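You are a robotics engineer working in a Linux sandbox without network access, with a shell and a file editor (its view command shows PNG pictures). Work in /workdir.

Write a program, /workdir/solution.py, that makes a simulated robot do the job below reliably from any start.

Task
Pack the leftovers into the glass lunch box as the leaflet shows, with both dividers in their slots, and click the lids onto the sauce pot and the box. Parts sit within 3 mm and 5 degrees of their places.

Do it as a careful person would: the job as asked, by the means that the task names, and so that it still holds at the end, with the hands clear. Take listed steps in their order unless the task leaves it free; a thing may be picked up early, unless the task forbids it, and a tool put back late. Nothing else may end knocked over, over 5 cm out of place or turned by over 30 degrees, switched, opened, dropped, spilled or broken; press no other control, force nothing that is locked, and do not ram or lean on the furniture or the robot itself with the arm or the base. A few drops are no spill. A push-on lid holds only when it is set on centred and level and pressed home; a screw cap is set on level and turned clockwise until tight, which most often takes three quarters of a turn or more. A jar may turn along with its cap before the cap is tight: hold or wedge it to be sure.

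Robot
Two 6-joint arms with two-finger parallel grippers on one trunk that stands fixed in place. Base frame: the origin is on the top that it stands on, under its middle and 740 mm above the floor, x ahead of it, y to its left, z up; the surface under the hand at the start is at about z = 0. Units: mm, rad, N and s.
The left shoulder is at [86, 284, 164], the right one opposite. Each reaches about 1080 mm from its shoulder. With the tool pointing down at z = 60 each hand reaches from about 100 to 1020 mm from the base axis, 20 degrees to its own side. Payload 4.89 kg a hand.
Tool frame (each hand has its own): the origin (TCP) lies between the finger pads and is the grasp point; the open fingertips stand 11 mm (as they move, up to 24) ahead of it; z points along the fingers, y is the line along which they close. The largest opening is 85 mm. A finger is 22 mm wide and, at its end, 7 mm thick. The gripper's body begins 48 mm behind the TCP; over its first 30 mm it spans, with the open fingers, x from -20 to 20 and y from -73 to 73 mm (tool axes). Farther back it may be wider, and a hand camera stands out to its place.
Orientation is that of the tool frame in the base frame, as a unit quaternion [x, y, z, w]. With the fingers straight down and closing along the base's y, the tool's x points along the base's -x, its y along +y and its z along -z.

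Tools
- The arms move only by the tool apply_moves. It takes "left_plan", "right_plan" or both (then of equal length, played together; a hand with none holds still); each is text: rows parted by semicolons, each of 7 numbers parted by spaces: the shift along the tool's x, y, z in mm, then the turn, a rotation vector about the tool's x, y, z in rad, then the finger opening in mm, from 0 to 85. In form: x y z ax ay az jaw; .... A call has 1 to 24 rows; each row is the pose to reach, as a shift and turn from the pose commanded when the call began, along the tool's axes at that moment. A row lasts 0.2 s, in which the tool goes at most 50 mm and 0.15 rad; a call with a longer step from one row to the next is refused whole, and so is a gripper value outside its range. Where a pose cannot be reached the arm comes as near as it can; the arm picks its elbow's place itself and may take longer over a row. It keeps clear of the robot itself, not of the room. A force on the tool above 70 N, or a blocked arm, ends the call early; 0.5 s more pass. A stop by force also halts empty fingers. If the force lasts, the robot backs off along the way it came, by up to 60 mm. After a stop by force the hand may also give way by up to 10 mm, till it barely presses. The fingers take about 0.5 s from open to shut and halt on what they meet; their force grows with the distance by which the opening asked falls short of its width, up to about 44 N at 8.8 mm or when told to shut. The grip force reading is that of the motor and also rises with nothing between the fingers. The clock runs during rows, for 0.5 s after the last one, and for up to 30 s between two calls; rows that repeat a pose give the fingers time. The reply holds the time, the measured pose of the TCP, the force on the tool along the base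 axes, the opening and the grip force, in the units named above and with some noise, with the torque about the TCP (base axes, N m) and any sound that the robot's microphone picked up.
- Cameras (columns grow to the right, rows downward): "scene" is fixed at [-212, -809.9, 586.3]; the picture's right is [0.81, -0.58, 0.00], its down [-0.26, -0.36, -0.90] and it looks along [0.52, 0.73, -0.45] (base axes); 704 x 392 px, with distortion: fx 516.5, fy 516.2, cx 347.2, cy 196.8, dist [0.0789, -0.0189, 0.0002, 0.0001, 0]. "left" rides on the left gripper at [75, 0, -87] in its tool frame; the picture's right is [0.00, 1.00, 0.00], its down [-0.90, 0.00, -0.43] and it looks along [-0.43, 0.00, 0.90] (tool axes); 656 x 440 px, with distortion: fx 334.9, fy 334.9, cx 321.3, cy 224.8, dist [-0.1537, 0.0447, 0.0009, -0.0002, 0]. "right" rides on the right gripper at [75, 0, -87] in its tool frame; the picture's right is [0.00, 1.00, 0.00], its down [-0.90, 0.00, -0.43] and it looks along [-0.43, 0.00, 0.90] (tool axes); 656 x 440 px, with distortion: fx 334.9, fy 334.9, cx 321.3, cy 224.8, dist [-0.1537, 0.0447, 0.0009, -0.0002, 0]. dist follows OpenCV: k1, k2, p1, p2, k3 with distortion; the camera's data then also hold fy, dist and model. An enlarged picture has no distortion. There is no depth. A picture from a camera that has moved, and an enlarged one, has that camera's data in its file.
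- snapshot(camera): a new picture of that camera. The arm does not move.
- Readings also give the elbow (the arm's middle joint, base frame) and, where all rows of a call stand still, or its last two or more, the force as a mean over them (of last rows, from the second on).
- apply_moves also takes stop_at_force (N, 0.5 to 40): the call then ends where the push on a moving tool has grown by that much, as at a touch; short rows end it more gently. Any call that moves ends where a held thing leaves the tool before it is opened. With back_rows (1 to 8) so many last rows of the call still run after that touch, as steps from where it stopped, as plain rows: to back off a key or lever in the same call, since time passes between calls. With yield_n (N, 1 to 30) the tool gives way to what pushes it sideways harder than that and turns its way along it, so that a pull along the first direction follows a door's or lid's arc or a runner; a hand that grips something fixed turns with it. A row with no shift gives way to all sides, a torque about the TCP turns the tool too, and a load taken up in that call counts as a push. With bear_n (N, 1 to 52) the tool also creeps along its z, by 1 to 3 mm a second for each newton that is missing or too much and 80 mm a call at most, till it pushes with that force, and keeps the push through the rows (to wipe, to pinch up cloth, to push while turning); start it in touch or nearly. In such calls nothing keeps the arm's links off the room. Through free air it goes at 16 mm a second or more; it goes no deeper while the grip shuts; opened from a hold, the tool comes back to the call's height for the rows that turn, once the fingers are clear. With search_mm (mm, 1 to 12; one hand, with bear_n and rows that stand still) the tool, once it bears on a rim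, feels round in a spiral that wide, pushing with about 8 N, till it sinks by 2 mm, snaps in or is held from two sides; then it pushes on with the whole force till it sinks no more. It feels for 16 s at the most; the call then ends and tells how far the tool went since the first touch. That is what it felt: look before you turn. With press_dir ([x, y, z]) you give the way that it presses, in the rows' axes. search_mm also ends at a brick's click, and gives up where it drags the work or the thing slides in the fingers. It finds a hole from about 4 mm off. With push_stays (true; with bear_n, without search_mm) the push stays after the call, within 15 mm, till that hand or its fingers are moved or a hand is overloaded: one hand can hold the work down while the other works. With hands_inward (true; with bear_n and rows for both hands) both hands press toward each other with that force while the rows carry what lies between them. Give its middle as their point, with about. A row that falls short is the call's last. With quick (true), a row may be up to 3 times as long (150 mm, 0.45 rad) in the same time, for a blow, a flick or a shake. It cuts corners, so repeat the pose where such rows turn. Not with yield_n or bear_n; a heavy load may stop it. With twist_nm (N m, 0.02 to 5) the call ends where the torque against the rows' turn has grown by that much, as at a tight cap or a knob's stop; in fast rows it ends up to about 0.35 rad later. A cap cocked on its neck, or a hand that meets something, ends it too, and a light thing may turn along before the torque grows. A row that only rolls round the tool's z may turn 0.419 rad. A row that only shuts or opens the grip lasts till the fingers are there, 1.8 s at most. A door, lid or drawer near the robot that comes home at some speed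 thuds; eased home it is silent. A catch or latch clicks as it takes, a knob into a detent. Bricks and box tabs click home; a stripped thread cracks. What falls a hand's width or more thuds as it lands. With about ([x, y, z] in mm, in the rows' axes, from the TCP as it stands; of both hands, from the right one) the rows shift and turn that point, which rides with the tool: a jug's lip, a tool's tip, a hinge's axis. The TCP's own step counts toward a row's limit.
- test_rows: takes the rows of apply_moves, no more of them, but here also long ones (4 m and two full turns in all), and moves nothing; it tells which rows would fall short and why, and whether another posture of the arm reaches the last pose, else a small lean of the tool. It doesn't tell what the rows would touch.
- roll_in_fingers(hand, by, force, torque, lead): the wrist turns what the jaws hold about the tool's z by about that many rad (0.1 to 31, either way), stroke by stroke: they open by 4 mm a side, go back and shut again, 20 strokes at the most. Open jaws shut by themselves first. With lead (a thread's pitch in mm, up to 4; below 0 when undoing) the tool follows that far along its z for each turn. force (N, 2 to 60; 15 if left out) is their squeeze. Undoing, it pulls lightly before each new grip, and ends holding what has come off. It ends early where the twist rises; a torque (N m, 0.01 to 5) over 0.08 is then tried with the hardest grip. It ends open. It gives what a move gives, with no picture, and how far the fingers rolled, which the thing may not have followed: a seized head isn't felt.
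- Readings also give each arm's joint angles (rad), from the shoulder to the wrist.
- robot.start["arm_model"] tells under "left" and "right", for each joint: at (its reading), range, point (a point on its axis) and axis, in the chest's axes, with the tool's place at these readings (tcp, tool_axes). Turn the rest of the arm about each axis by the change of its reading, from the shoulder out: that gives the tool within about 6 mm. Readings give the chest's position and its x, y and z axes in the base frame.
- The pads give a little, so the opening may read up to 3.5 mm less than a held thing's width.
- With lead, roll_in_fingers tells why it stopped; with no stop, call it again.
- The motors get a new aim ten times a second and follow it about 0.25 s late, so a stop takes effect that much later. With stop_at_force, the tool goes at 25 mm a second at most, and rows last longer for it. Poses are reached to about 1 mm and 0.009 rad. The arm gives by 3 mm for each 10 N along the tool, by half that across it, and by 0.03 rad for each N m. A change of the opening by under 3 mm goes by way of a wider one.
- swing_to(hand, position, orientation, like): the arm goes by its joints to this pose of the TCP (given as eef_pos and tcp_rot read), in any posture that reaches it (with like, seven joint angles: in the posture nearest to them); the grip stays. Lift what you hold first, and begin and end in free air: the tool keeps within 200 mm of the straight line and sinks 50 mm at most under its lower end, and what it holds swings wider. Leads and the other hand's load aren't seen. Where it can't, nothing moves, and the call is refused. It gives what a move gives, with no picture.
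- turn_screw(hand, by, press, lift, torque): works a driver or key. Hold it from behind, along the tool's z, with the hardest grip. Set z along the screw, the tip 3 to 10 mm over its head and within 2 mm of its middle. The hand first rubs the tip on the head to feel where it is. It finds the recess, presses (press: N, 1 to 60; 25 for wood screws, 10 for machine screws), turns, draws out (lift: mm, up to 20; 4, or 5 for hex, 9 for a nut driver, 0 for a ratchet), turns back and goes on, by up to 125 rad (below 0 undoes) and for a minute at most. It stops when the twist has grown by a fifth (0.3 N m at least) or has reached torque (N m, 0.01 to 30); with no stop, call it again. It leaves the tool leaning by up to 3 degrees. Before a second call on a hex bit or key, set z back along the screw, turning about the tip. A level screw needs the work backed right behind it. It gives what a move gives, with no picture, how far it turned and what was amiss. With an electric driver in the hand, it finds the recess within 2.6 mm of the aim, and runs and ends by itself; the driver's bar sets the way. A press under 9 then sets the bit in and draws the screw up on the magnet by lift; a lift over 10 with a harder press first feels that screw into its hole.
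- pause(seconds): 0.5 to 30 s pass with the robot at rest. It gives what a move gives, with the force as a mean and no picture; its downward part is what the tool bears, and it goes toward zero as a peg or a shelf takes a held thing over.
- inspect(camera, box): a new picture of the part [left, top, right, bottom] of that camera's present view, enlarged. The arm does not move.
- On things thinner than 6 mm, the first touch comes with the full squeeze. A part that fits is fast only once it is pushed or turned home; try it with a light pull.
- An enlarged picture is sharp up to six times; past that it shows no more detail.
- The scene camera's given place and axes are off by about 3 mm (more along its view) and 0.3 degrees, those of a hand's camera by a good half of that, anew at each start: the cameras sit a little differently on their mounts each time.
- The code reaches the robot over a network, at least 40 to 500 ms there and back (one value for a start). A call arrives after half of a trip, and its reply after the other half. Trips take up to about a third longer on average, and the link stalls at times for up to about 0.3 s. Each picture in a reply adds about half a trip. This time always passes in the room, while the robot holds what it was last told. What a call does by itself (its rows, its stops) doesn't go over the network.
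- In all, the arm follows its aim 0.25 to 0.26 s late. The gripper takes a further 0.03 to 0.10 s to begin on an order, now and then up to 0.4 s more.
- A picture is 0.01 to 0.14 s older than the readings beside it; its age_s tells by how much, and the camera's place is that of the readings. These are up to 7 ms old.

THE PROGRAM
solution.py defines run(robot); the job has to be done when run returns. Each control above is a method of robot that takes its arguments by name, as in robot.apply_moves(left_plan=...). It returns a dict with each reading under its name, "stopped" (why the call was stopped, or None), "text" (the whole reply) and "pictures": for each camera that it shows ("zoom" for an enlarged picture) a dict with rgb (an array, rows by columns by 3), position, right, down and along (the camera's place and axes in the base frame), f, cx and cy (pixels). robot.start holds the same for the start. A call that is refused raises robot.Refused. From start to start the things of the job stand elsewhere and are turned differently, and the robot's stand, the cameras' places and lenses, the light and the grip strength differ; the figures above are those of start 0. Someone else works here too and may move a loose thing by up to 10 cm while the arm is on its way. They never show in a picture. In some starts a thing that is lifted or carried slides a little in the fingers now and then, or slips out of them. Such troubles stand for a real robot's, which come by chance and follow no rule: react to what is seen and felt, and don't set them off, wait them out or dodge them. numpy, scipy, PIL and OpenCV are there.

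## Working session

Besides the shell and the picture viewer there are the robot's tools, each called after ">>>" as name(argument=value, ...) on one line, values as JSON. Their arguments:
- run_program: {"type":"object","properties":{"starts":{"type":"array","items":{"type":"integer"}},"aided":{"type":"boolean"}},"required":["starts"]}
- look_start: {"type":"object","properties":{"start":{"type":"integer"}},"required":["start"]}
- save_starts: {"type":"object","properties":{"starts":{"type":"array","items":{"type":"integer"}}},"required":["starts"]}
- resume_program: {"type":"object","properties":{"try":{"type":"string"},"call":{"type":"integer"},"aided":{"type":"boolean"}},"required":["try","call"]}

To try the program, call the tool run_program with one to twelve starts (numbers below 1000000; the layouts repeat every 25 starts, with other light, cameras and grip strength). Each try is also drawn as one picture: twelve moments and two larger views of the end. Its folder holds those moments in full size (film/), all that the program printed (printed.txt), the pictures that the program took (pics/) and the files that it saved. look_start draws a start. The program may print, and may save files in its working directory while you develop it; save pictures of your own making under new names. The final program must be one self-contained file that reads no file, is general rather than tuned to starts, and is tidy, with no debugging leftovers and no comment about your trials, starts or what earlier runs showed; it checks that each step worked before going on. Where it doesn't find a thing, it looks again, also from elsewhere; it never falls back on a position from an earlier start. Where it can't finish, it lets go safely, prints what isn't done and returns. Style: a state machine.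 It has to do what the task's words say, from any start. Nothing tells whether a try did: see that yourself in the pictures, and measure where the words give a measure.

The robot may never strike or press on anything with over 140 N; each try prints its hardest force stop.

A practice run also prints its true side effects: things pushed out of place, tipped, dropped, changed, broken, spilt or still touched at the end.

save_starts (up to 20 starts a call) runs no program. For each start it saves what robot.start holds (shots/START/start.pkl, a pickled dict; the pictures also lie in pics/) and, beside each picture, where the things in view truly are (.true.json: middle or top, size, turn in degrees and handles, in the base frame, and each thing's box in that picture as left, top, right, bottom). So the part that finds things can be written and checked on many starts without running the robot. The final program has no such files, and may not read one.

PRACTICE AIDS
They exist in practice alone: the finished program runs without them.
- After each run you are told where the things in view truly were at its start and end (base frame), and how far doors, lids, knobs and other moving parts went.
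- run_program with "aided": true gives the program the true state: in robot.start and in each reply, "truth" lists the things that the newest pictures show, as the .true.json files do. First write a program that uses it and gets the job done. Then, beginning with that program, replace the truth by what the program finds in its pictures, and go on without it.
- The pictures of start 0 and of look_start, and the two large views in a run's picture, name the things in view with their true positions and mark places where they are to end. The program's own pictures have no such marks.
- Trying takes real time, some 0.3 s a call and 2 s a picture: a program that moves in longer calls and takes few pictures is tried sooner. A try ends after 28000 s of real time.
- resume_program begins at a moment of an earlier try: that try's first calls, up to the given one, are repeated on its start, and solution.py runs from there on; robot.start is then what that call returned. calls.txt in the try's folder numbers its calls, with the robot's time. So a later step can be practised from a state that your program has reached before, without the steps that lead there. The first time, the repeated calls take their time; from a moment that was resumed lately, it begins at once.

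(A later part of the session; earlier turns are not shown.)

```bash
cd /workdir; cat src/2_vision.py
```

```text
# ---------------------------------------------------------------------------------------------- seeing

TABLE_X, TABLE_Y = np.arange(-30, 720, 5), np.arange(-555, 720, 5)
HUES = {Colour.GLASS: (135, 205, 0.042), Colour.TEAL: (150, 188, 0.2), Colour.RED: (-25, 13, 0.1),
        Colour.BROWN: (13, 40, 0.17), Colour.WOOD: (40, 78, 0.2), Colour.YELLOW: (45, 78, 0.48)}
TINTS = {Colour.GLASS: (-1, 0.6, 0.4), Colour.TEAL: (-1, 0.6, 0.4), Colour.RED: (1, -1.4, 0.4),
         Colour.YELLOW: (0.7, 0.3, -1), Colour.BROWN: (1, -0.4, -0.6)}
COOL, WARM = (Colour.GLASS, Colour.TEAL), (Colour.RED, Colour.YELLOW, Colour.BROWN, Colour.WOOD)
ROUGHNESS = {MEATBALL: 1.0, CORNBREAD: 0.5}


class Eye:
    """What is learnt about a hand's camera: how it sits on its mount and how it renders the plain table."""

    def __init__(self):
        self.offset, self.cast = np.eye(4), np.ones(3, np.float32)

    def balance(self, views):
        spots = np.array(list(itertools.product(range(150, 500, 8), range(-400, 400, 8), [0])), float)
        samples = np.concatenate([view.sample(view.rgb, spots)[view.sample(view.clear, spots) > 0] for view in views])
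        shades = np.log((samples + 4) / (samples[:, 1:2] + 4))
        middle = np.median(shades, axis=0)
        for reach in (0.06, 0.04, 0.04):
            middle = np.median(shades[length(shades - middle) < reach], axis=0)
        self.cast = np.exp(middle).astype(np.float32)


class View:
    """One picture freed of its lens distortion. screens are the parts of the robot that may hide things in it."""

    def __init__(self, picture, eye, screens):
        self.eye, self.screens, self.focal = eye, screens, picture["f"]
        axes = np.column_stack([picture["right"], picture["down"], picture["along"]])
        self.mount = frame(picture["position"], Rotation.from_matrix(axes).as_matrix())
        border = np.array([48, 32]) * ("dist" in picture)
        column, row = picture["cx"] - 0.5, picture["cy"] - 0.5
        self.centre = (column, row) + border
        lens = np.array([[self.focal, 0, column], [0, picture.get("fy", self.focal), row], [0, 0, 1]])
        ideal = np.array([[self.focal, 0, self.centre[0]], [0, self.focal, self.centre[1]], [0, 0, 1]])
        raw = np.asarray(picture["rgb"], np.float32)
        size = tuple(int(side) for side in raw.shape[1::-1] + 2 * border)
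        warp = cv2.initUndistortRectifyMap(lens, np.asarray(picture.get("dist", np.zeros(5)), float), None, ideal,
                                           size, cv2.CV_32FC1)
        self.rgb = cv2.GaussianBlur(cv2.remap(raw, *warp, cv2.INTER_LINEAR), (0, 0), 0.7)
        inside = cv2.remap(np.ones(raw.shape[:2], np.uint8), *warp, cv2.INTER_NEAREST)
        self.clear = cv2.erode(inside, np.ones((7, 7), np.uint8), borderValue=0)
        for solid in screens:
            self.blank(self.clear, solid.skin(60), 6)
        self.unclaimed, self.slack = self.clear.copy(), 0.25

    @property
    def pose(self):
        return self.mount @ self.eye.offset

    def depth(self, points):
        return (points - self.pose[:3, 3]) @ self.pose[:3, 2]

    def project(self, points):
        seen = (points - self.pose[:3, 3]) @ self.pose[:3, :3]
        return self.centre + self.focal * seen[..., :2] / np.maximum(seen[..., 2:], 1)

    def sample(self, image, points):
        """The image's pixels at points in the room; the border's pixels for points out of view."""
        pixels = np.clip(self.project(points) + 0.5, 0, np.array(image.shape[1::-1]) - 1).astype(int)
        return image[pixels[..., 1], pixels[..., 0]]

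    def blank(self, mask, points, margin):
        points = points[self.depth(points) > 20]
        if len(points) > 2:
            outline = cv2.convexHull(np.round(self.project(points)).astype(np.int32))
            cv2.fillConvexPoly(mask, outline, 0)
            cv2.polylines(mask, [outline], True, 0, 2 * margin)

    def claim(self, thing):
        """Marks the pixels of a thing as explained, so that nothing else is found in them."""
        if thing.kind is LEAFLET:
            self.blank(self.unclaimed, thing.solids()[0].skin(60), 2)
            return
        unlike = self.unclaimed & np.isin(self.colours, WARM if thing.kind.colour in COOL else Colour.TEAL)
        self.blank(self.unclaimed, mapped(thing.pose, thing.kind.hulls[0]), 2)
        self.unclaimed |= unlike

    def colours(self):
        """Each pixel's colour, told by its hue, which glare leaves as it is."""
        rgb = self.rgb / self.eye.cast
        rgb = np.where(np.ptp(rgb, axis=2, keepdims=True) < 16, cv2.blur(rgb, (3, 3)), rgb)
        hue = (np.arctan2(rgb[..., 1] - rgb[..., 2], rgb[..., 0] - rgb[..., 1]) / DEG + 90) % 360 - 90
        value = rgb.max(2)
        strength = np.ptp(rgb, axis=2) / (value + 8)
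        colours = np.full(hue.shape, Colour.PLAIN, np.uint8)
        colours[(value < 0.3 * np.percentile(value[self.clear > 0], 80)) | (strength > 0.2)] = Colour.OTHER
        for colour, (lowest, highest, least) in HUES.items():
            colours[(hue > lowest) & (hue <= highest) & (strength > least)] = colour
        return colours

    def evidence(self, colour):
        """Per pixel: 1 for that colour, -1 for background, near 0 for what might hide it."""
        weights = np.full(len(Colour), -0.1, np.float32)
        weights[[Colour.PLAIN, Colour.GLASS]] = -1
        weights[colour] = 1
        return cv2.blur(weights[self.colours], (3, 3)) * self.unclaimed


def silhouettes(view, kind, pose):
    """The convex outlines that bound a thing's colour in a view: corner pixels, corners in the room, side normals."""
    outlines = []
    for part in [kind.hulls[0]] + ([] if kind.window is None else [kind.window]):
        points = mapped(pose, part)
        pixels = view.project(points)
        order = cv2.convexHull(pixels.astype(np.float32), returnPoints=False)[:, 0]
        sides = np.roll(pixels[order], -1, axis=0) - pixels[order]
        outlines.append((pixels[order], points[order], unit(sides[:, ::-1] * (1, -1))))
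    return outlines


def beyond(outlines, pixels):
    """How many pixels each point lies outside the outlines."""
    return np.max([(pixels @ normals.T - np.sum(corners * normals, 1)).max(1) for corners, _, normals in outlines], 0)


class Trace:
    """The edge points of a thing that a view shows within reach of where a pose puts them."""

    def __init__(self, view, kind, pose, reach, screens):
        self.view, self.kind, self.pixels, self.weights, self.expected = view, kind, np.zeros((0, 2)), 1, 0
        self.scale = view.depth(pose[:3, 3]) / view.focal
        if view.depth(mapped(pose, kind.hulls[0])).min() < 20 or not np.any(kind.in_sight(pose, view.pose[:3, 3])):
            return
        outlines = silhouettes(view, kind, pose)
        points, normals = (np.concatenate(part) for part in zip(*map(self.stations, outlines)))
        keep = (view.sample(view.clear, points) > 0) & (beyond(outlines, view.project(points)) < 0.2)
        for solid in [*view.screens, *screens]:
            keep &= ~solid.hides(view.pose[:3, 3], points, 0.5)
        if keep.any():
            self.scan(view.project(points[keep]), normals[keep], min(max(reach / self.scale, 2.5), 80))

    @staticmethod
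    def stations(outline):
        corners, points, normals = outline
        ends = np.concatenate([[0], np.cumsum(length(np.roll(corners, -1, axis=0) - corners))])
        count = int(np.clip(ends[-1] / 2, 24, 240))
        place = np.interp((np.arange(count) + 0.5) / count * ends[-1], ends, np.arange(len(ends)))
        side = np.minimum(place.astype(int), len(corners) - 1)
        return points[side] + (np.roll(points, -1, axis=0) - points)[side] * (place - side)[:, None], normals[side]

    def scan(self, starts, normals, reach):
        view, colour = self.view, self.kind.colour
        steps = np.arange(-round(2 * reach) - 8, round(2 * reach) + 9) / 2
        lines = (starts[:, None] + normals[:, None] * steps[:, None]).astype(np.float32)
        aside = normals[:, None, ::-1].astype(np.float32) * np.float32((1, -1))

        def along(image):
            image = image.astype(np.float32)
            return np.mean([cv2.remap(image, lines + k * aside, None, cv2.INTER_LINEAR) for k in (-1, 0, 1)], 0)

        rgb = along(view.rgb) / view.eye.cast
        tint = rgb @ TINTS[colour]
        strength = ndimage.uniform_filter1d(tint / (rgb.max(2) + 8), 3)
        member = along(np.isin(view.colours, COOL if colour in COOL else colour))
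        inner = ndimage.maximum_filter1d(strength * (member > 0.6), 9, origin=4)
        outer = ndimage.minimum_filter1d(strength, 9, origin=-4)
        slope = -ndimage.gaussian_filter1d(strength, 1.2, order=1)
        peak = (slope >= np.roll(slope, 1, 1)) & (slope > np.roll(slope, -1, 1)) & (np.abs(steps) <= reach)
        ends = (inner - outer > (0.035 if colour is Colour.GLASS else 0.08)) & (outer < 0.6 * inner)
        merit = slope * (peak & ends & (along(view.clear) > 0.99)) * np.exp(-0.5 * (steps / reach) ** 2)
        rows = np.flatnonzero(merit.max(1) > 0)
        best = merit[rows].argmax(1)
        across = tint[rows[:, None], best[:, None] + np.arange(-3, 6)]
        filled = (across - across[:, -1:]) / np.maximum(across[:, :1] - across[:, -1:], 1)
        offsets = steps[best] - 1.9 + np.clip(filled, 0, 1).sum(1) / 2
        self.pixels = starts[rows] + normals[rows] * offsets[:, None]
        self.weights = 0.5 / np.sqrt(1 + np.sum(normals[rows] @ normals[rows].T > 0.9, axis=1) / 8)
        bare = along(view.colours == colour)[:, np.abs(steps + 2.5) <= 0.5].min(1) < 0.3
        bare[rows] = False
        self.expected = len(rows) + np.count_nonzero(bare)

    def misfit(self, pose):
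        """Distances of the edge points from the outline, in units of their usual scatter."""
        if not len(self.pixels):
            return np.zeros(0)
        scatter = np.hypot(0.4, max(ROUGHNESS.get(self.kind, 0), self.view.slack) / self.scale)
        return beyond(silhouettes(self.view, self.kind, pose), self.pixels) / scatter

    def residuals(self, pose):
        """The points along one side err together, so they share their weight."""
        return self.weights * tempered(self.misfit(pose))


def tempered(misfit):
    """Residuals whose squares sum to a loss that allows for outliers."""
    return 2 * np.sign(misfit) * np.sqrt(np.log1p(misfit ** 2 / 4))


def refine(kind, guess, views, doubt, screens=(), axes=np.eye(3), reach=10):
    """Fits a thing's outline to the views. doubt holds the spreads of its shifts and turns along the axes.

    Returns the pose and the share of the visible outline that agrees with it, or None if too little is visible.
    """
    doubt = np.asarray(doubt, float)
    basis = np.diag(doubt)[doubt > 0]
    change = np.zeros(len(basis))

    def pose_at(values):
        return displaced(guess, values @ basis, axes)

    for span in (reach, reach / 2, 2.5, 2):
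        traces = [Trace(view, kind, pose_at(change), span + ROUGHNESS.get(kind, 0), screens) for view in views]
        if sum(trace.expected for trace in traces) < 16:
            return guess, None

        def residuals(values):
            pose = pose_at(values)
            return np.concatenate([tempered(values), *(trace.residuals(pose) for trace in traces)])

        change = least_squares(residuals, change, method="lm", max_nfev=100, xtol=1e-4, ftol=1e-4).x
    agreeing = sum(np.count_nonzero(np.abs(trace.misfit(pose_at(change))) < 2.5) for trace in traces)
    return pose_at(change), agreeing / sum(trace.expected for trace in traces)


class Search:
    """Looks for the pose in which a kind of thing covers most of its colour in the views.

    It looks all over the table, or within reach of a pose.
    """

    def __init__(self, kind, views, around=np.eye(4), reach=np.inf):
        self.kind, self.views, self.around, self.reach = kind, views, around, reach
        self.maps = [view.evidence(kind.colour) for view in views]
        self.dice = np.random.default_rng(0)

    def cover(self, poses):
        """For each pose, the areas of its silhouettes that fall on its colour and on background."""
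        points, normals = self.kind.patches
        points, normals = mapped(poses, points), normals @ np.swapaxes(poses[:, :3, :3], 1, 2)
        hit, miss = np.zeros((2, len(poses)))
        for view, evidence in zip(self.views, self.maps):
            if view.sample(view.clear, points[::8, ::8]).any():
                depth = np.maximum(view.depth(points), 20)
                facing = np.abs(np.einsum("nmd,nmd->nm", normals, points - view.pose[:3, 3]))
                facing *= self.kind.in_sight(poses, view.pose[:3, 3])
                votes = view.sample(evidence, points) * facing / depth ** 3 * depth.mean() ** 2 / 2
                hit, miss = hit + np.maximum(votes, 0).sum(1), miss - np.minimum(votes, 0).sum(1)
        return hit, miss

    def seeds(self, count=5):
        """The places where the views agree best on the colour."""
        points, normals = self.kind.patches
        middle = points.mean(0)
        grid = np.stack(np.meshgrid(TABLE_X, TABLE_Y, [self.kind.rest + middle[2]], indexing="ij"), -1)[:, :, 0]
        votes = sum(np.maximum(view.sample(evidence, grid), -0.2) for view, evidence in zip(self.views, self.maps))
        votes = ndimage.gaussian_filter(np.maximum(votes, 0), np.sqrt(length(normals).sum()) / 40)
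        votes[length(grid - self.around[:3, 3]) > self.reach] = 0
        peaks = np.argwhere((votes == ndimage.maximum_filter(votes, 7)) & (votes > 0.1))
        peaks = sorted(map(tuple, peaks), key=lambda peak: -votes[peak])[:count]
        return [frame(grid[peak] - middle) for peak in peaks]

    def anneal(self, poses, spread, rounds):
        spread = np.asarray(spread, float)
        for _ in range(rounds):
            hit, miss = self.cover(poses)
            elite = poses[np.argsort(miss - hit)[:16]]
            spread = spread * 0.08 ** (1 / rounds)
            offspring = displaced(np.repeat(elite, 8, axis=0), self.dice.normal(size=(8 * len(elite), 6)) * spread)
            poses = np.concatenate([elite, offspring])
        return poses[0]

    def scattered(self, pose, spread, count):
        return displaced(pose, self.dice.uniform(-1, 1, (count, 6)) * spread)

    def candidates(self, any_way_up):
        size = self.kind.radius
        for seed in self.seeds():
            if self.kind is LEAFLET:
                yield self.anneal(self.scattered(seed, (25, 180, 0, 0, 0, 0.2), 600), (10, 15, 0, 0, 0, 0.06), 8)
                continue
            rise = 3 * (any_way_up or self.kind in (MEATBALL, CORNBREAD))
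            for stance in STANCES[:1 + any_way_up]:
                racked = self.kind is DIVIDER and stance is STANCES[0]
                start = shift(*seed[:2, 3], BOX_FLOOR * racked - self.kind.underside(stance)) @ stance
                yield self.anneal(self.scattered(start, (size / 4 + 12 * any_way_up,) * 2 + (0, 0, 0, np.pi), 400),
                                  (size / 6, size / 6, rise, 0, 0, 0.2), 8)
            if any_way_up:
                poses = self.scattered(shift(z=15) @ seed, (size / 2, size / 2, 35, 0, 0, 0), 2000)
                poses[:, :3, :3] = Rotation.random(len(poses), self.dice).as_matrix()
                yield self.anneal(poses, (size / 5, size / 5, size / 4, 0.3, 0.3, 0.3), 20)

    def best(self, any_way_up=False):
        """The most convincing poses, best first."""
        typical = length(self.kind.patches[1]).sum() / 4
        rated = []
        for pose in self.candidates(any_way_up):
            (hit,), (miss,) = self.cover(pose[None])
            if hit > 0.5 * typical and hit > 2 * miss:
                rated.append((hit - miss, pose))
            log('   cand', self.kind.name, pose[:3, 3].round(), round(hit / typical, 2), round(miss / typical, 2), level=2)  #D
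        rated.sort(key=lambda entry: -entry[0])
        return [pose for merit, pose in rated if merit > 0.8 * rated[0][0]]


def is_flipped(lid, views):
    """Whether the pot lid's hollow side, whose shade changes toward the rim, is where that pose has its top."""
    face = mapped(lid @ turn("z", np.arange(0, 360, 10) * DEG), [(out, 0, 0) for out in range(11, 24, 2)])
    vote = 0
    for view in views:
        facing = unit(view.pose[:3, 3] - lid[:3, 3]) @ lid[:3, 2]
        points = face + np.sign(facing) * POT_LID.rest * lid[:3, 2]
        if abs(facing) > 0.3 and np.mean(view.sample(view.colours, points) == Colour.RED) > 0.8:
            shade = np.log(view.sample(view.rgb[..., 0], points) + 4)
            vote += facing * (np.abs(np.diff(shade)).sum(1).mean() - 0.33)
    return vote > 0


def table_map(view, image, height, xs, ys):
    """An image of a view laid onto a level plane, with the mask of where that is valid."""
    grid = np.stack(np.meshgrid(xs, ys, [height], indexing="ij"), -1)[:, :, 0]
    pixels = view.project(grid).astype(np.float32)
    valid = cv2.erode(view.sample(view.unclaimed, grid), np.ones((5, 5), np.uint8))
    return cv2.remap(image, pixels, None, cv2.INTER_LINEAR), valid


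def find_plate(views):
    """The plate is as pale as the table, so it is found by the circle of its rim."""
    xs, ys = np.arange(-60, 760, 2.), np.arange(-600, 760, 2.)
    around = np.stack(np.meshgrid(*[np.arange(-112, 113, 2.)] * 2, indexing="ij"), -1)
    rim = np.exp(-0.5 * ((length(around) - 105) / 1.5) ** 2)
    rim = rim / rim.sum() * np.exp(2j * heading(around))
    edges, seen = 0, 0
    for view in views:
        shade, valid = table_map(view, np.log(view.rgb[..., 1] + 4), 2 * PLATE.rest, xs, ys)
        slope = np.gradient(shade, axis=0) + 1j * np.gradient(shade, axis=1)
        edges, seen = edges + valid * slope ** 2 / (np.abs(slope) ** 2 + 0.02 ** 2), seen + valid
    edges = edges / np.maximum(seen, 2)
    votes = cv2.filter2D(edges.real, -1, rim.real) + cv2.filter2D(edges.imag, -1, rim.imag)
    row, column = np.unravel_index(votes.argmax(), votes.shape)
    log('   plate', votes.max().round(2), level=2)  #D
    return shift(xs[row], ys[column], PLATE.rest) if votes.max() > 0.3 else None


def find_wall(views, facing, extent):
    """The wall behind the table's edge in a direction, found by the dark seam along that edge."""
    outward, sideways = np.arange(480, 900, 2.), np.arange(*extent, 4.)
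    best, wall = 0.01, None
    for yaw in facing + np.arange(-6, 6.1, 0.5) * DEG:
        grid = mapped(turn("z", yaw), np.stack(np.meshgrid(outward, sideways, [0], indexing="ij"), -1)[:, :, 0])
        fall, seen = 0, 0
        for view in views:
            shade = np.log(view.sample(view.rgb[..., 2], grid) + 4)
            valid = cv2.erode(view.sample(view.unclaimed, grid), np.ones((7, 1), np.uint8))
            fall = fall + (valid * np.clip(-ndimage.gaussian_filter1d(shade, 1, axis=0, order=1), -0.04, 0.04)).sum(1)
            seen = seen + valid.sum(1)
        fall = fall / np.maximum(seen, 100)
        if fall.max() > best:
            best, wall = fall.max(), turn("z", yaw) @ shift(outward[fall.argmax()])
    log('   wall', round(best, 3), wall is not None and (length(wall[:3, 3]), heading(wall[:3, 0]) / DEG), level=2)  #D
    return None if wall is None else Solid(wall @ shift(200), (200, 2000, 2000))


def calibrate(eyes, box_pose, views, screens):
    """Finds how the cameras sit on their mounts, and where the box is, from views of it from several sides."""
    spread = np.array([1.4, 1.4, 2.8, 0.0025, 0.0025, 0.0025])
    values = np.zeros(3 + 6 * len(eyes))

    def adopt(values):
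        for eye, error in zip(eyes, values[3:].reshape(-1, 6)):
            eye.offset = twist(error * spread)
        return displaced(box_pose, np.array([5 * values[0], 5 * values[1], 0, 0, 0, 0.05 * values[2]]))

    for reach in (8, 3, 2):
        traces = [Trace(view, BOX, adopt(values), reach, screens) for view in views]

        def residuals(values):
            pose = adopt(values)
            return np.concatenate([values, *(trace.residuals(pose) for trace in traces)])

        values = least_squares(residuals, values, method="lm", max_nfev=200, xtol=1e-4, ftol=1e-5).x
    return adopt(values)
```

```bash
cd /workdir; cat src/3_motion.py
```

```text
# ---------------------------------------------------------------------------------------------- moving

UPPER_ARM, FOREARM, WRIST, HAND = 425, 392, 100, 242
SHOULDER_INSET, ELBOW_INSET, HAND_INSET, FOOT_RADIUS = 138, 7, 134, 105
UP = np.array([0., 0, 1])
TABLE = Solid.spanning((-500, 1000), (-1000, 1000), (-200, 0))
STAND = [Solid.spanning((-54, 54), (-54, 54), (0, 90), 54), Solid.spanning((-118, 78), (-38, 38), (85, 108)),
         Solid.bar((0, 0, 100), (-200, 0, 920), 18, 18, 18)]


def raised(pose, height):
    return shift(z=height) @ pose


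def backed(tool, distance):
    return tool @ shift(z=-distance)


def straight(start, end, step):
    """Poses from after start up to end, no more than a row apart."""
    change = untwist(inverse(start) @ end)
    count = max(1, int(np.ceil(max(length(change[:3]) / step, length(change[3:]) / 0.13))))
    return start @ twist(np.outer(np.arange(1, count + 1) / count, change))


def distance_from_segment(points, start, end):
    way = (end - start)[:, None]
    offset = points - start[:, None]
    share = np.clip(np.sum(offset * way, -1) / np.sum(way * way, -1), 0, 1)
    return length(offset - share[..., None] * way)


def room(points, radii, solids, ample=60.):
    """For each of a stack of sphere sets, its least distance from the solids, counted up to what is ample."""
    least, radii = np.full(len(points), ample), np.broadcast_to(radii, points.shape[:2])
    margin = ample + radii.max()
    low, high = points.min((0, 1)), points.max((0, 1))
    for solid in solids:
        middle, reach = solid.pose[:3, 3], np.abs(solid.pose[:3, :3]) @ solid.half + margin
        if np.all(middle + reach > low) and np.all(middle - reach < high):
            near = np.logical_and.reduce([np.abs(points[..., k] - middle[k]) < reach[k] for k in range(3)])
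            np.minimum.at(least, np.nonzero(near)[0], solid.distance(points[near]) - radii[near])
    return least


class Rig:
    """The robot, its two arms and its latest readings."""

    def __init__(self, robot):
        self.robot, self.reading, self.sounds = robot, robot.start, ""
        self.arms = left, right = Arm(self, "left", 1), Arm(self, "right", -1)
        left.other, right.other = right, left

    def move(self, **order):
        self.reading = self.robot.apply_moves(**order)
        self.sounds += str(self.reading.get("heard", ""))
        log_move(self, order)  #D
        return self.reading["stopped"]


class Arm:
    """One arm with its hand and camera.

    load is the thing it holds, and grip that thing's pose in the tool frame; post is where it waits and watches.
    """

    def __init__(self, rig, name, side):
        self.rig, self.name, self.side, self.eye = rig, name, side, Eye()
        model = rig.reading["arm_model"][name]
        self.base = np.add(model["point"][0], rig.reading["chest position"])
        self.foot = Solid.bar(self.base * (1, 1, 0), self.base + 70 * UP, *[FOOT_RADIUS] * 3)
        self.limits = np.delete(model["range"], 2, axis=0)
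        self.jaw = min(self.gap, 85)
        self.other = self.load = self.grip = self.width = self.post = None
        self.watching = False

    @property
    def tool(self):
        reading = self.rig.reading
        return frame(reading[self.name + "_eef_pos"], Rotation.from_quat(reading[self.name + "_tcp_rot"]).as_matrix())

    @property
    def gap(self):
        return self.rig.reading[self.name + "_finger_gap"]

    @property
    def force(self):
        return np.array(self.rig.reading.get(self.name + "_mean force", self.rig.reading[self.name + "_force"]))

    def holding(self):
        """Whether the fingers stand on something as wide as they were meant to grip."""
        return max(self.jaw + 1, self.width - 5.5) < self.gap < self.width + 4

    # -- kinematics

    def wrist_axes(self, position, pointing):
        """The wrist's middle, the arm's outward and leftward directions, and the axis of the last joint but one."""
        hub = position - HAND * pointing
        reach = np.maximum(length((hub - self.base)[..., :2]), HAND_INSET)
        bearing = heading(hub - self.base) + self.side * np.arcsin(HAND_INSET / reach)
        outward = np.stack([np.cos(bearing), np.sin(bearing), 0 * bearing], -1)
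        leftward = np.cross(UP, outward)
        return hub, outward, leftward, unit(np.cross(pointing, leftward))

    def posture(self, tools):
        """For a stack of tool poses: the joint angles, and the links as start, end and radius."""
        pointing = tools[:, :3, 2]
        hub, outward, leftward, axis = self.wrist_axes(tools[:, :3, 3], pointing)
        wrist = hub - WRIST * axis
        ahead, above = np.sum((wrist - self.base) * outward, -1), wrist[:, 2] - self.base[2]
        stretch = (ahead ** 2 + above ** 2 - UPPER_ARM ** 2 - FOREARM ** 2) / (2 * UPPER_ARM * FOREARM)
        bend = np.arccos(np.clip(stretch, -1, 1))
        lean = np.arctan2(ahead, above) - np.arctan2(FOREARM * np.sin(bend), UPPER_ARM + FOREARM * np.cos(bend))
        droop = np.arctan2(-axis[:, 2], np.sum(axis * outward, -1))
        sway = np.arcsin(np.clip(np.sum(pointing * leftward, -1), -1, 1))
        roll = np.arctan2(-np.sum(tools[:, :3, 0] * np.cross(axis, pointing), -1), -np.sum(tools[:, :3, 0] * axis, -1))
        joints = np.column_stack([-self.side * heading(outward), lean, bend, lean + bend - droop,
                                  np.pi / 2 + self.side * sway, self.side * roll])
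        inward = -self.side * leftward
        elbow = self.base + UPPER_ARM * (np.sin(lean)[:, None] * outward + np.cos(lean)[:, None] * UP)
        forearm_end = wrist - (HAND_INSET - ELBOW_INSET) * inward
        return joints, [(self.base + SHOULDER_INSET * inward, elbow + SHOULDER_INSET * inward, 56),
                        (elbow + SHOULDER_INSET * inward, elbow + ELBOW_INSET * inward, 58),
                        (elbow + ELBOW_INSET * inward, forearm_end, 42),
                        (forearm_end - 20 * inward, wrist, 42), (wrist - 20 * axis, hub, 42),
                        (hub - 20 * pointing, hub + 100 * pointing, 42)]

    def roll(self, tool):
        return self.posture(tool[None])[0][0, 5]

    def solids(self, tool=None):
        """The arm from its foot to its fingers, as it stands or with the tool at the given pose."""
        tool, foot = self.tool if tool is None else tool, self.base * (1, 1, 0)
        links = [(start[0], end[0], radius) for start, end, radius in self.posture(tool[None])[1]]
        bars = [(foot, self.base * (1, 1, 0.25), 76), (foot, self.base + 70 * UP, 62),
                (self.base, self.base + 1.5 * (links[0][0] - self.base), 62)]
        bars += [(start - radius * unit(end - start), end + radius * unit(end - start), radius)
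                 for start, end, radius in links]
        return ([Solid.bar(start, end, radius, radius, radius) for start, end, radius in bars]
                + [solid.carried(tool) for solid in hand_solids(self.gap)])

    def arm_room(self, tools, solids):
        """For each tool pose, how far the links stay from the solids and the hand from the arm; -99 if out of reach."""
        joints, links = self.posture(tools)
        spheres = [(start + share * (end - start), radius) for start, end, radius in links
                   for share in np.linspace(0, 1, int(length(end - start)[0] / 40) + 2)]
        centres, radii = np.stack([centre for centre, _ in spheres], 1), np.array([radius for _, radius in spheres])
        least = np.minimum(room(centres, radii, solids), (centres[..., 2] - radii).min(1))
        hand = np.concatenate([mapped(tools, [(0, 0, -10), (0, 35, -65), (0, -35, -65), (72, 0, -100)]),
                               centres[:, -10:]], 1)
        base = np.broadcast_to(self.base, (len(tools), 3))
        for start, end, radius in [(base * (1, 1, 0), base, 70), (base, links[0][0], 72), links[0]]:
            least = np.minimum(least, distance_from_segment(hand, start, end).min(1) - radius - 42)
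        bent = np.abs(joints[:, 4] - np.pi / 2) < 70 * DEG
        inside = np.all((joints > self.limits[:, 0] + 0.1) & (joints < self.limits[:, 1] - 0.1), axis=1)
        return np.where(inside & bent, least, -99)

    def free_room(self, tools, solids):
        """Like arm_room, for the whole arm with its open hand and its load."""
        least = np.minimum(self.arm_room(tools, solids), room(mapped(tools, hand_skin(85)), 0, solids))
        if self.load:
            points = np.concatenate([solid.skin(25) for solid in self.load.kind.solids])
            least = np.minimum(least, room(mapped(tools @ self.grip, points), 0, [*solids, self.foot, TABLE]))
        return least

    def sweep(self, start, end, step):
        """Poses along the straight line from start to end that roll the wrist the way its range allows."""
        first, last = self.roll(start), self.roll(end)
        count = max(1, int(np.ceil(apart(start, end) / step)))
        while True:
            share = np.linspace(0, 1, count + 1)[:, None]
            position = start[:3, 3] + share * (end[:3, 3] - start[:3, 3])
            pointing = unit(start[:3, 2] + share * (end[:3, 2] - start[:3, 2]))
            axis, roll = self.wrist_axes(position, pointing)[3], self.side * (first + share * (last - first))
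            front = -axis * np.cos(roll) - np.cross(axis, pointing) * np.sin(roll)
            poses = frame(position, np.stack([front, np.cross(pointing, front), pointing], -1))
            widest = length(untwist(inverse(poses[:-1]) @ poses[1:])[:, 3:]).max()
            if widest < 0.135 or count > 200:
                return poses[1:]
            count = int(np.ceil(count * widest / 0.13))

    def route(self, goal, solids):
        """The corners of a clear way to the goal, or None."""
        start = self.tool
        at_ends = self.free_room(np.stack([start, goal]), solids).min() - 2

        def clear(poses, wanted):
            astray = np.min([length((poses - end)[:, :2, 3]) for end in (start, goal)], 0) > 3
            needed = min(wanted, at_ends)
            return np.all(self.free_room(poses, solids) >= np.where(astray, max(needed, 4), needed))

        halfway = self.sweep(start, goal, 20)
        halfway = halfway[len(halfway) // 2]
        heights = [max(start[2, 3], goal[2, 3]) + extra for extra in (0, 70, 170)]
        detours = [[]] + [[frame((x, self.side * y, z), halfway[:3, :3])]
                          for z in (heights[0], 320, 200) for x, y in ((360, 230), (440, 330), (300, 60), (440, 120))]
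        ways = [[goal]] + [[raised(start, height - start[2, 3]), *detour, raised(goal, height - goal[2, 3]), goal]
                           for detour in detours for height in heights] + [[*detour, goal] for detour in detours[1:]]
        for wanted, way in itertools.product((10, 4), ways):
            if all(clear(self.sweep(a, b, 20), wanted) for a, b in zip([start, *way], way)):
                return way
        return None

    # -- orders

    def rows(self, poses, jaw):
        changes = untwist(inverse(self.tool) @ poses)
        for before, spin in zip(changes[:, 3:], changes[1:, 3:]):
            if length(spin - before) > np.pi:
                spin -= 2 * np.pi * unit(spin)
        return {self.name + "_plan": "; ".join(" ".join(f"{v:.4f}" for v in (*change, jaw)) for change in changes)}

    def can_reach(self, tools):
        """Whether the robot itself agrees that the tool can go through these poses."""
        way = self.sweep(self.tool, tools[0], 45)
        way = way[np.linspace(0, len(way) - 1, min(len(way), 10)).astype(int)]
        verdict = self.rig.robot.test_rows(**self.rows(np.concatenate([way, tools]), self.jaw))["text"]
        log('   test', verdict[:260])  #D
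        short = re.search(r"would fall short: row ([\d, ]+)", verdict)
        return not short or max(map(int, re.findall(r"\d+", short.group(1)))) < len(way)

    def send(self, poses, jaw=None, **options):
        """Moves the tool through the poses. Returns whether a touch ended the move."""
        self.jaw, self.watching = self.jaw if jaw is None else jaw, False
        for batch in np.array_split(poses, np.ceil(len(poses) / 21)):
            if apart(self.tool, batch[0]) > 49:
                raise Trouble(f"the {self.name} arm fell short")
            stopped = self.rig.move(**self.rows(batch, self.jaw), **options)
            if self.load:
                self.load.pose = self.tool @ self.grip
            if stopped and "as much as was asked" in stopped:
                return True
            if stopped:
                raise Trouble(stopped)
        return False

    def travel(self, goal, solids, jaw=None):
        """Goes to the goal through free air."""
        way = self.route(goal, solids + self.other.solids())
        if way is None:
            raise Trouble(f"the {self.name} arm has no clear way")
        poses = [self.sweep(a, b, 32 if self.load else 42) for a, b in zip([self.tool, *way], way)]
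        self.send(np.concatenate([*poses, [goal]]), jaw)
        if apart(self.tool, goal) > 10:
            raise Trouble(f"the {self.name} arm fell short")

    def slide(self, goal, step=20, jaw=None):
        self.send(np.concatenate([straight(self.tool, goal, step), [goal]]), jaw)

    def settle(self, goal, within=0.45):
        """Takes out what the last move left between the tool and the goal."""
        for _ in range(4):
            error = untwist(inverse(goal) @ self.tool)
            if length(error * (1, 1, 0.3, 40, 40, 50)) < within:
                return
            self.slide(goal)

    def feel(self, goal, step=5, force=4):
        """Goes straight toward the goal. Returns whether it touched something on the way."""
        return self.send(straight(self.tool, goal, step), stop_at_force=force)

    def set_jaw(self, jaw):
        self.send(np.stack([self.tool] * 3), jaw)

    def look(self, around=None):
        """A picture from the hand's camera, enlarged around the given points if there are any."""
        screens = [solid.carried(self.tool) for solid in finger_solids(self.gap)]
        screens += STAND + self.solids()[:4] + self.other.solids()
        if around is None:
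            picture = self.rig.robot.snapshot(camera=self.name)["pictures"][self.name]
        else:
            lens = self.rig.robot.start["pictures"][self.name]
            seen = mapped(inverse(self.tool @ CAMERA), around)
            pixels = (lens["cx"], lens["cy"]) + lens["f"] * seen[:, :2] / seen[:, 2:]
            size = np.array(lens["rgb"].shape[1::-1])
            half = size * np.clip((np.ptp(pixels, axis=0) / size).max() * 0.6, 0.14, 0.5)
            middle = np.clip((pixels.min(0) + pixels.max(0)) / 2, half, size - half)
            box = [int(edge) for edge in (*(middle - half), *(middle + half))]
            picture = self.rig.robot.inspect(camera=self.name, box=box)["pictures"]["zoom"]
        log_picture(self, picture, screens)  #D
        return View(picture, self.eye, screens)
```

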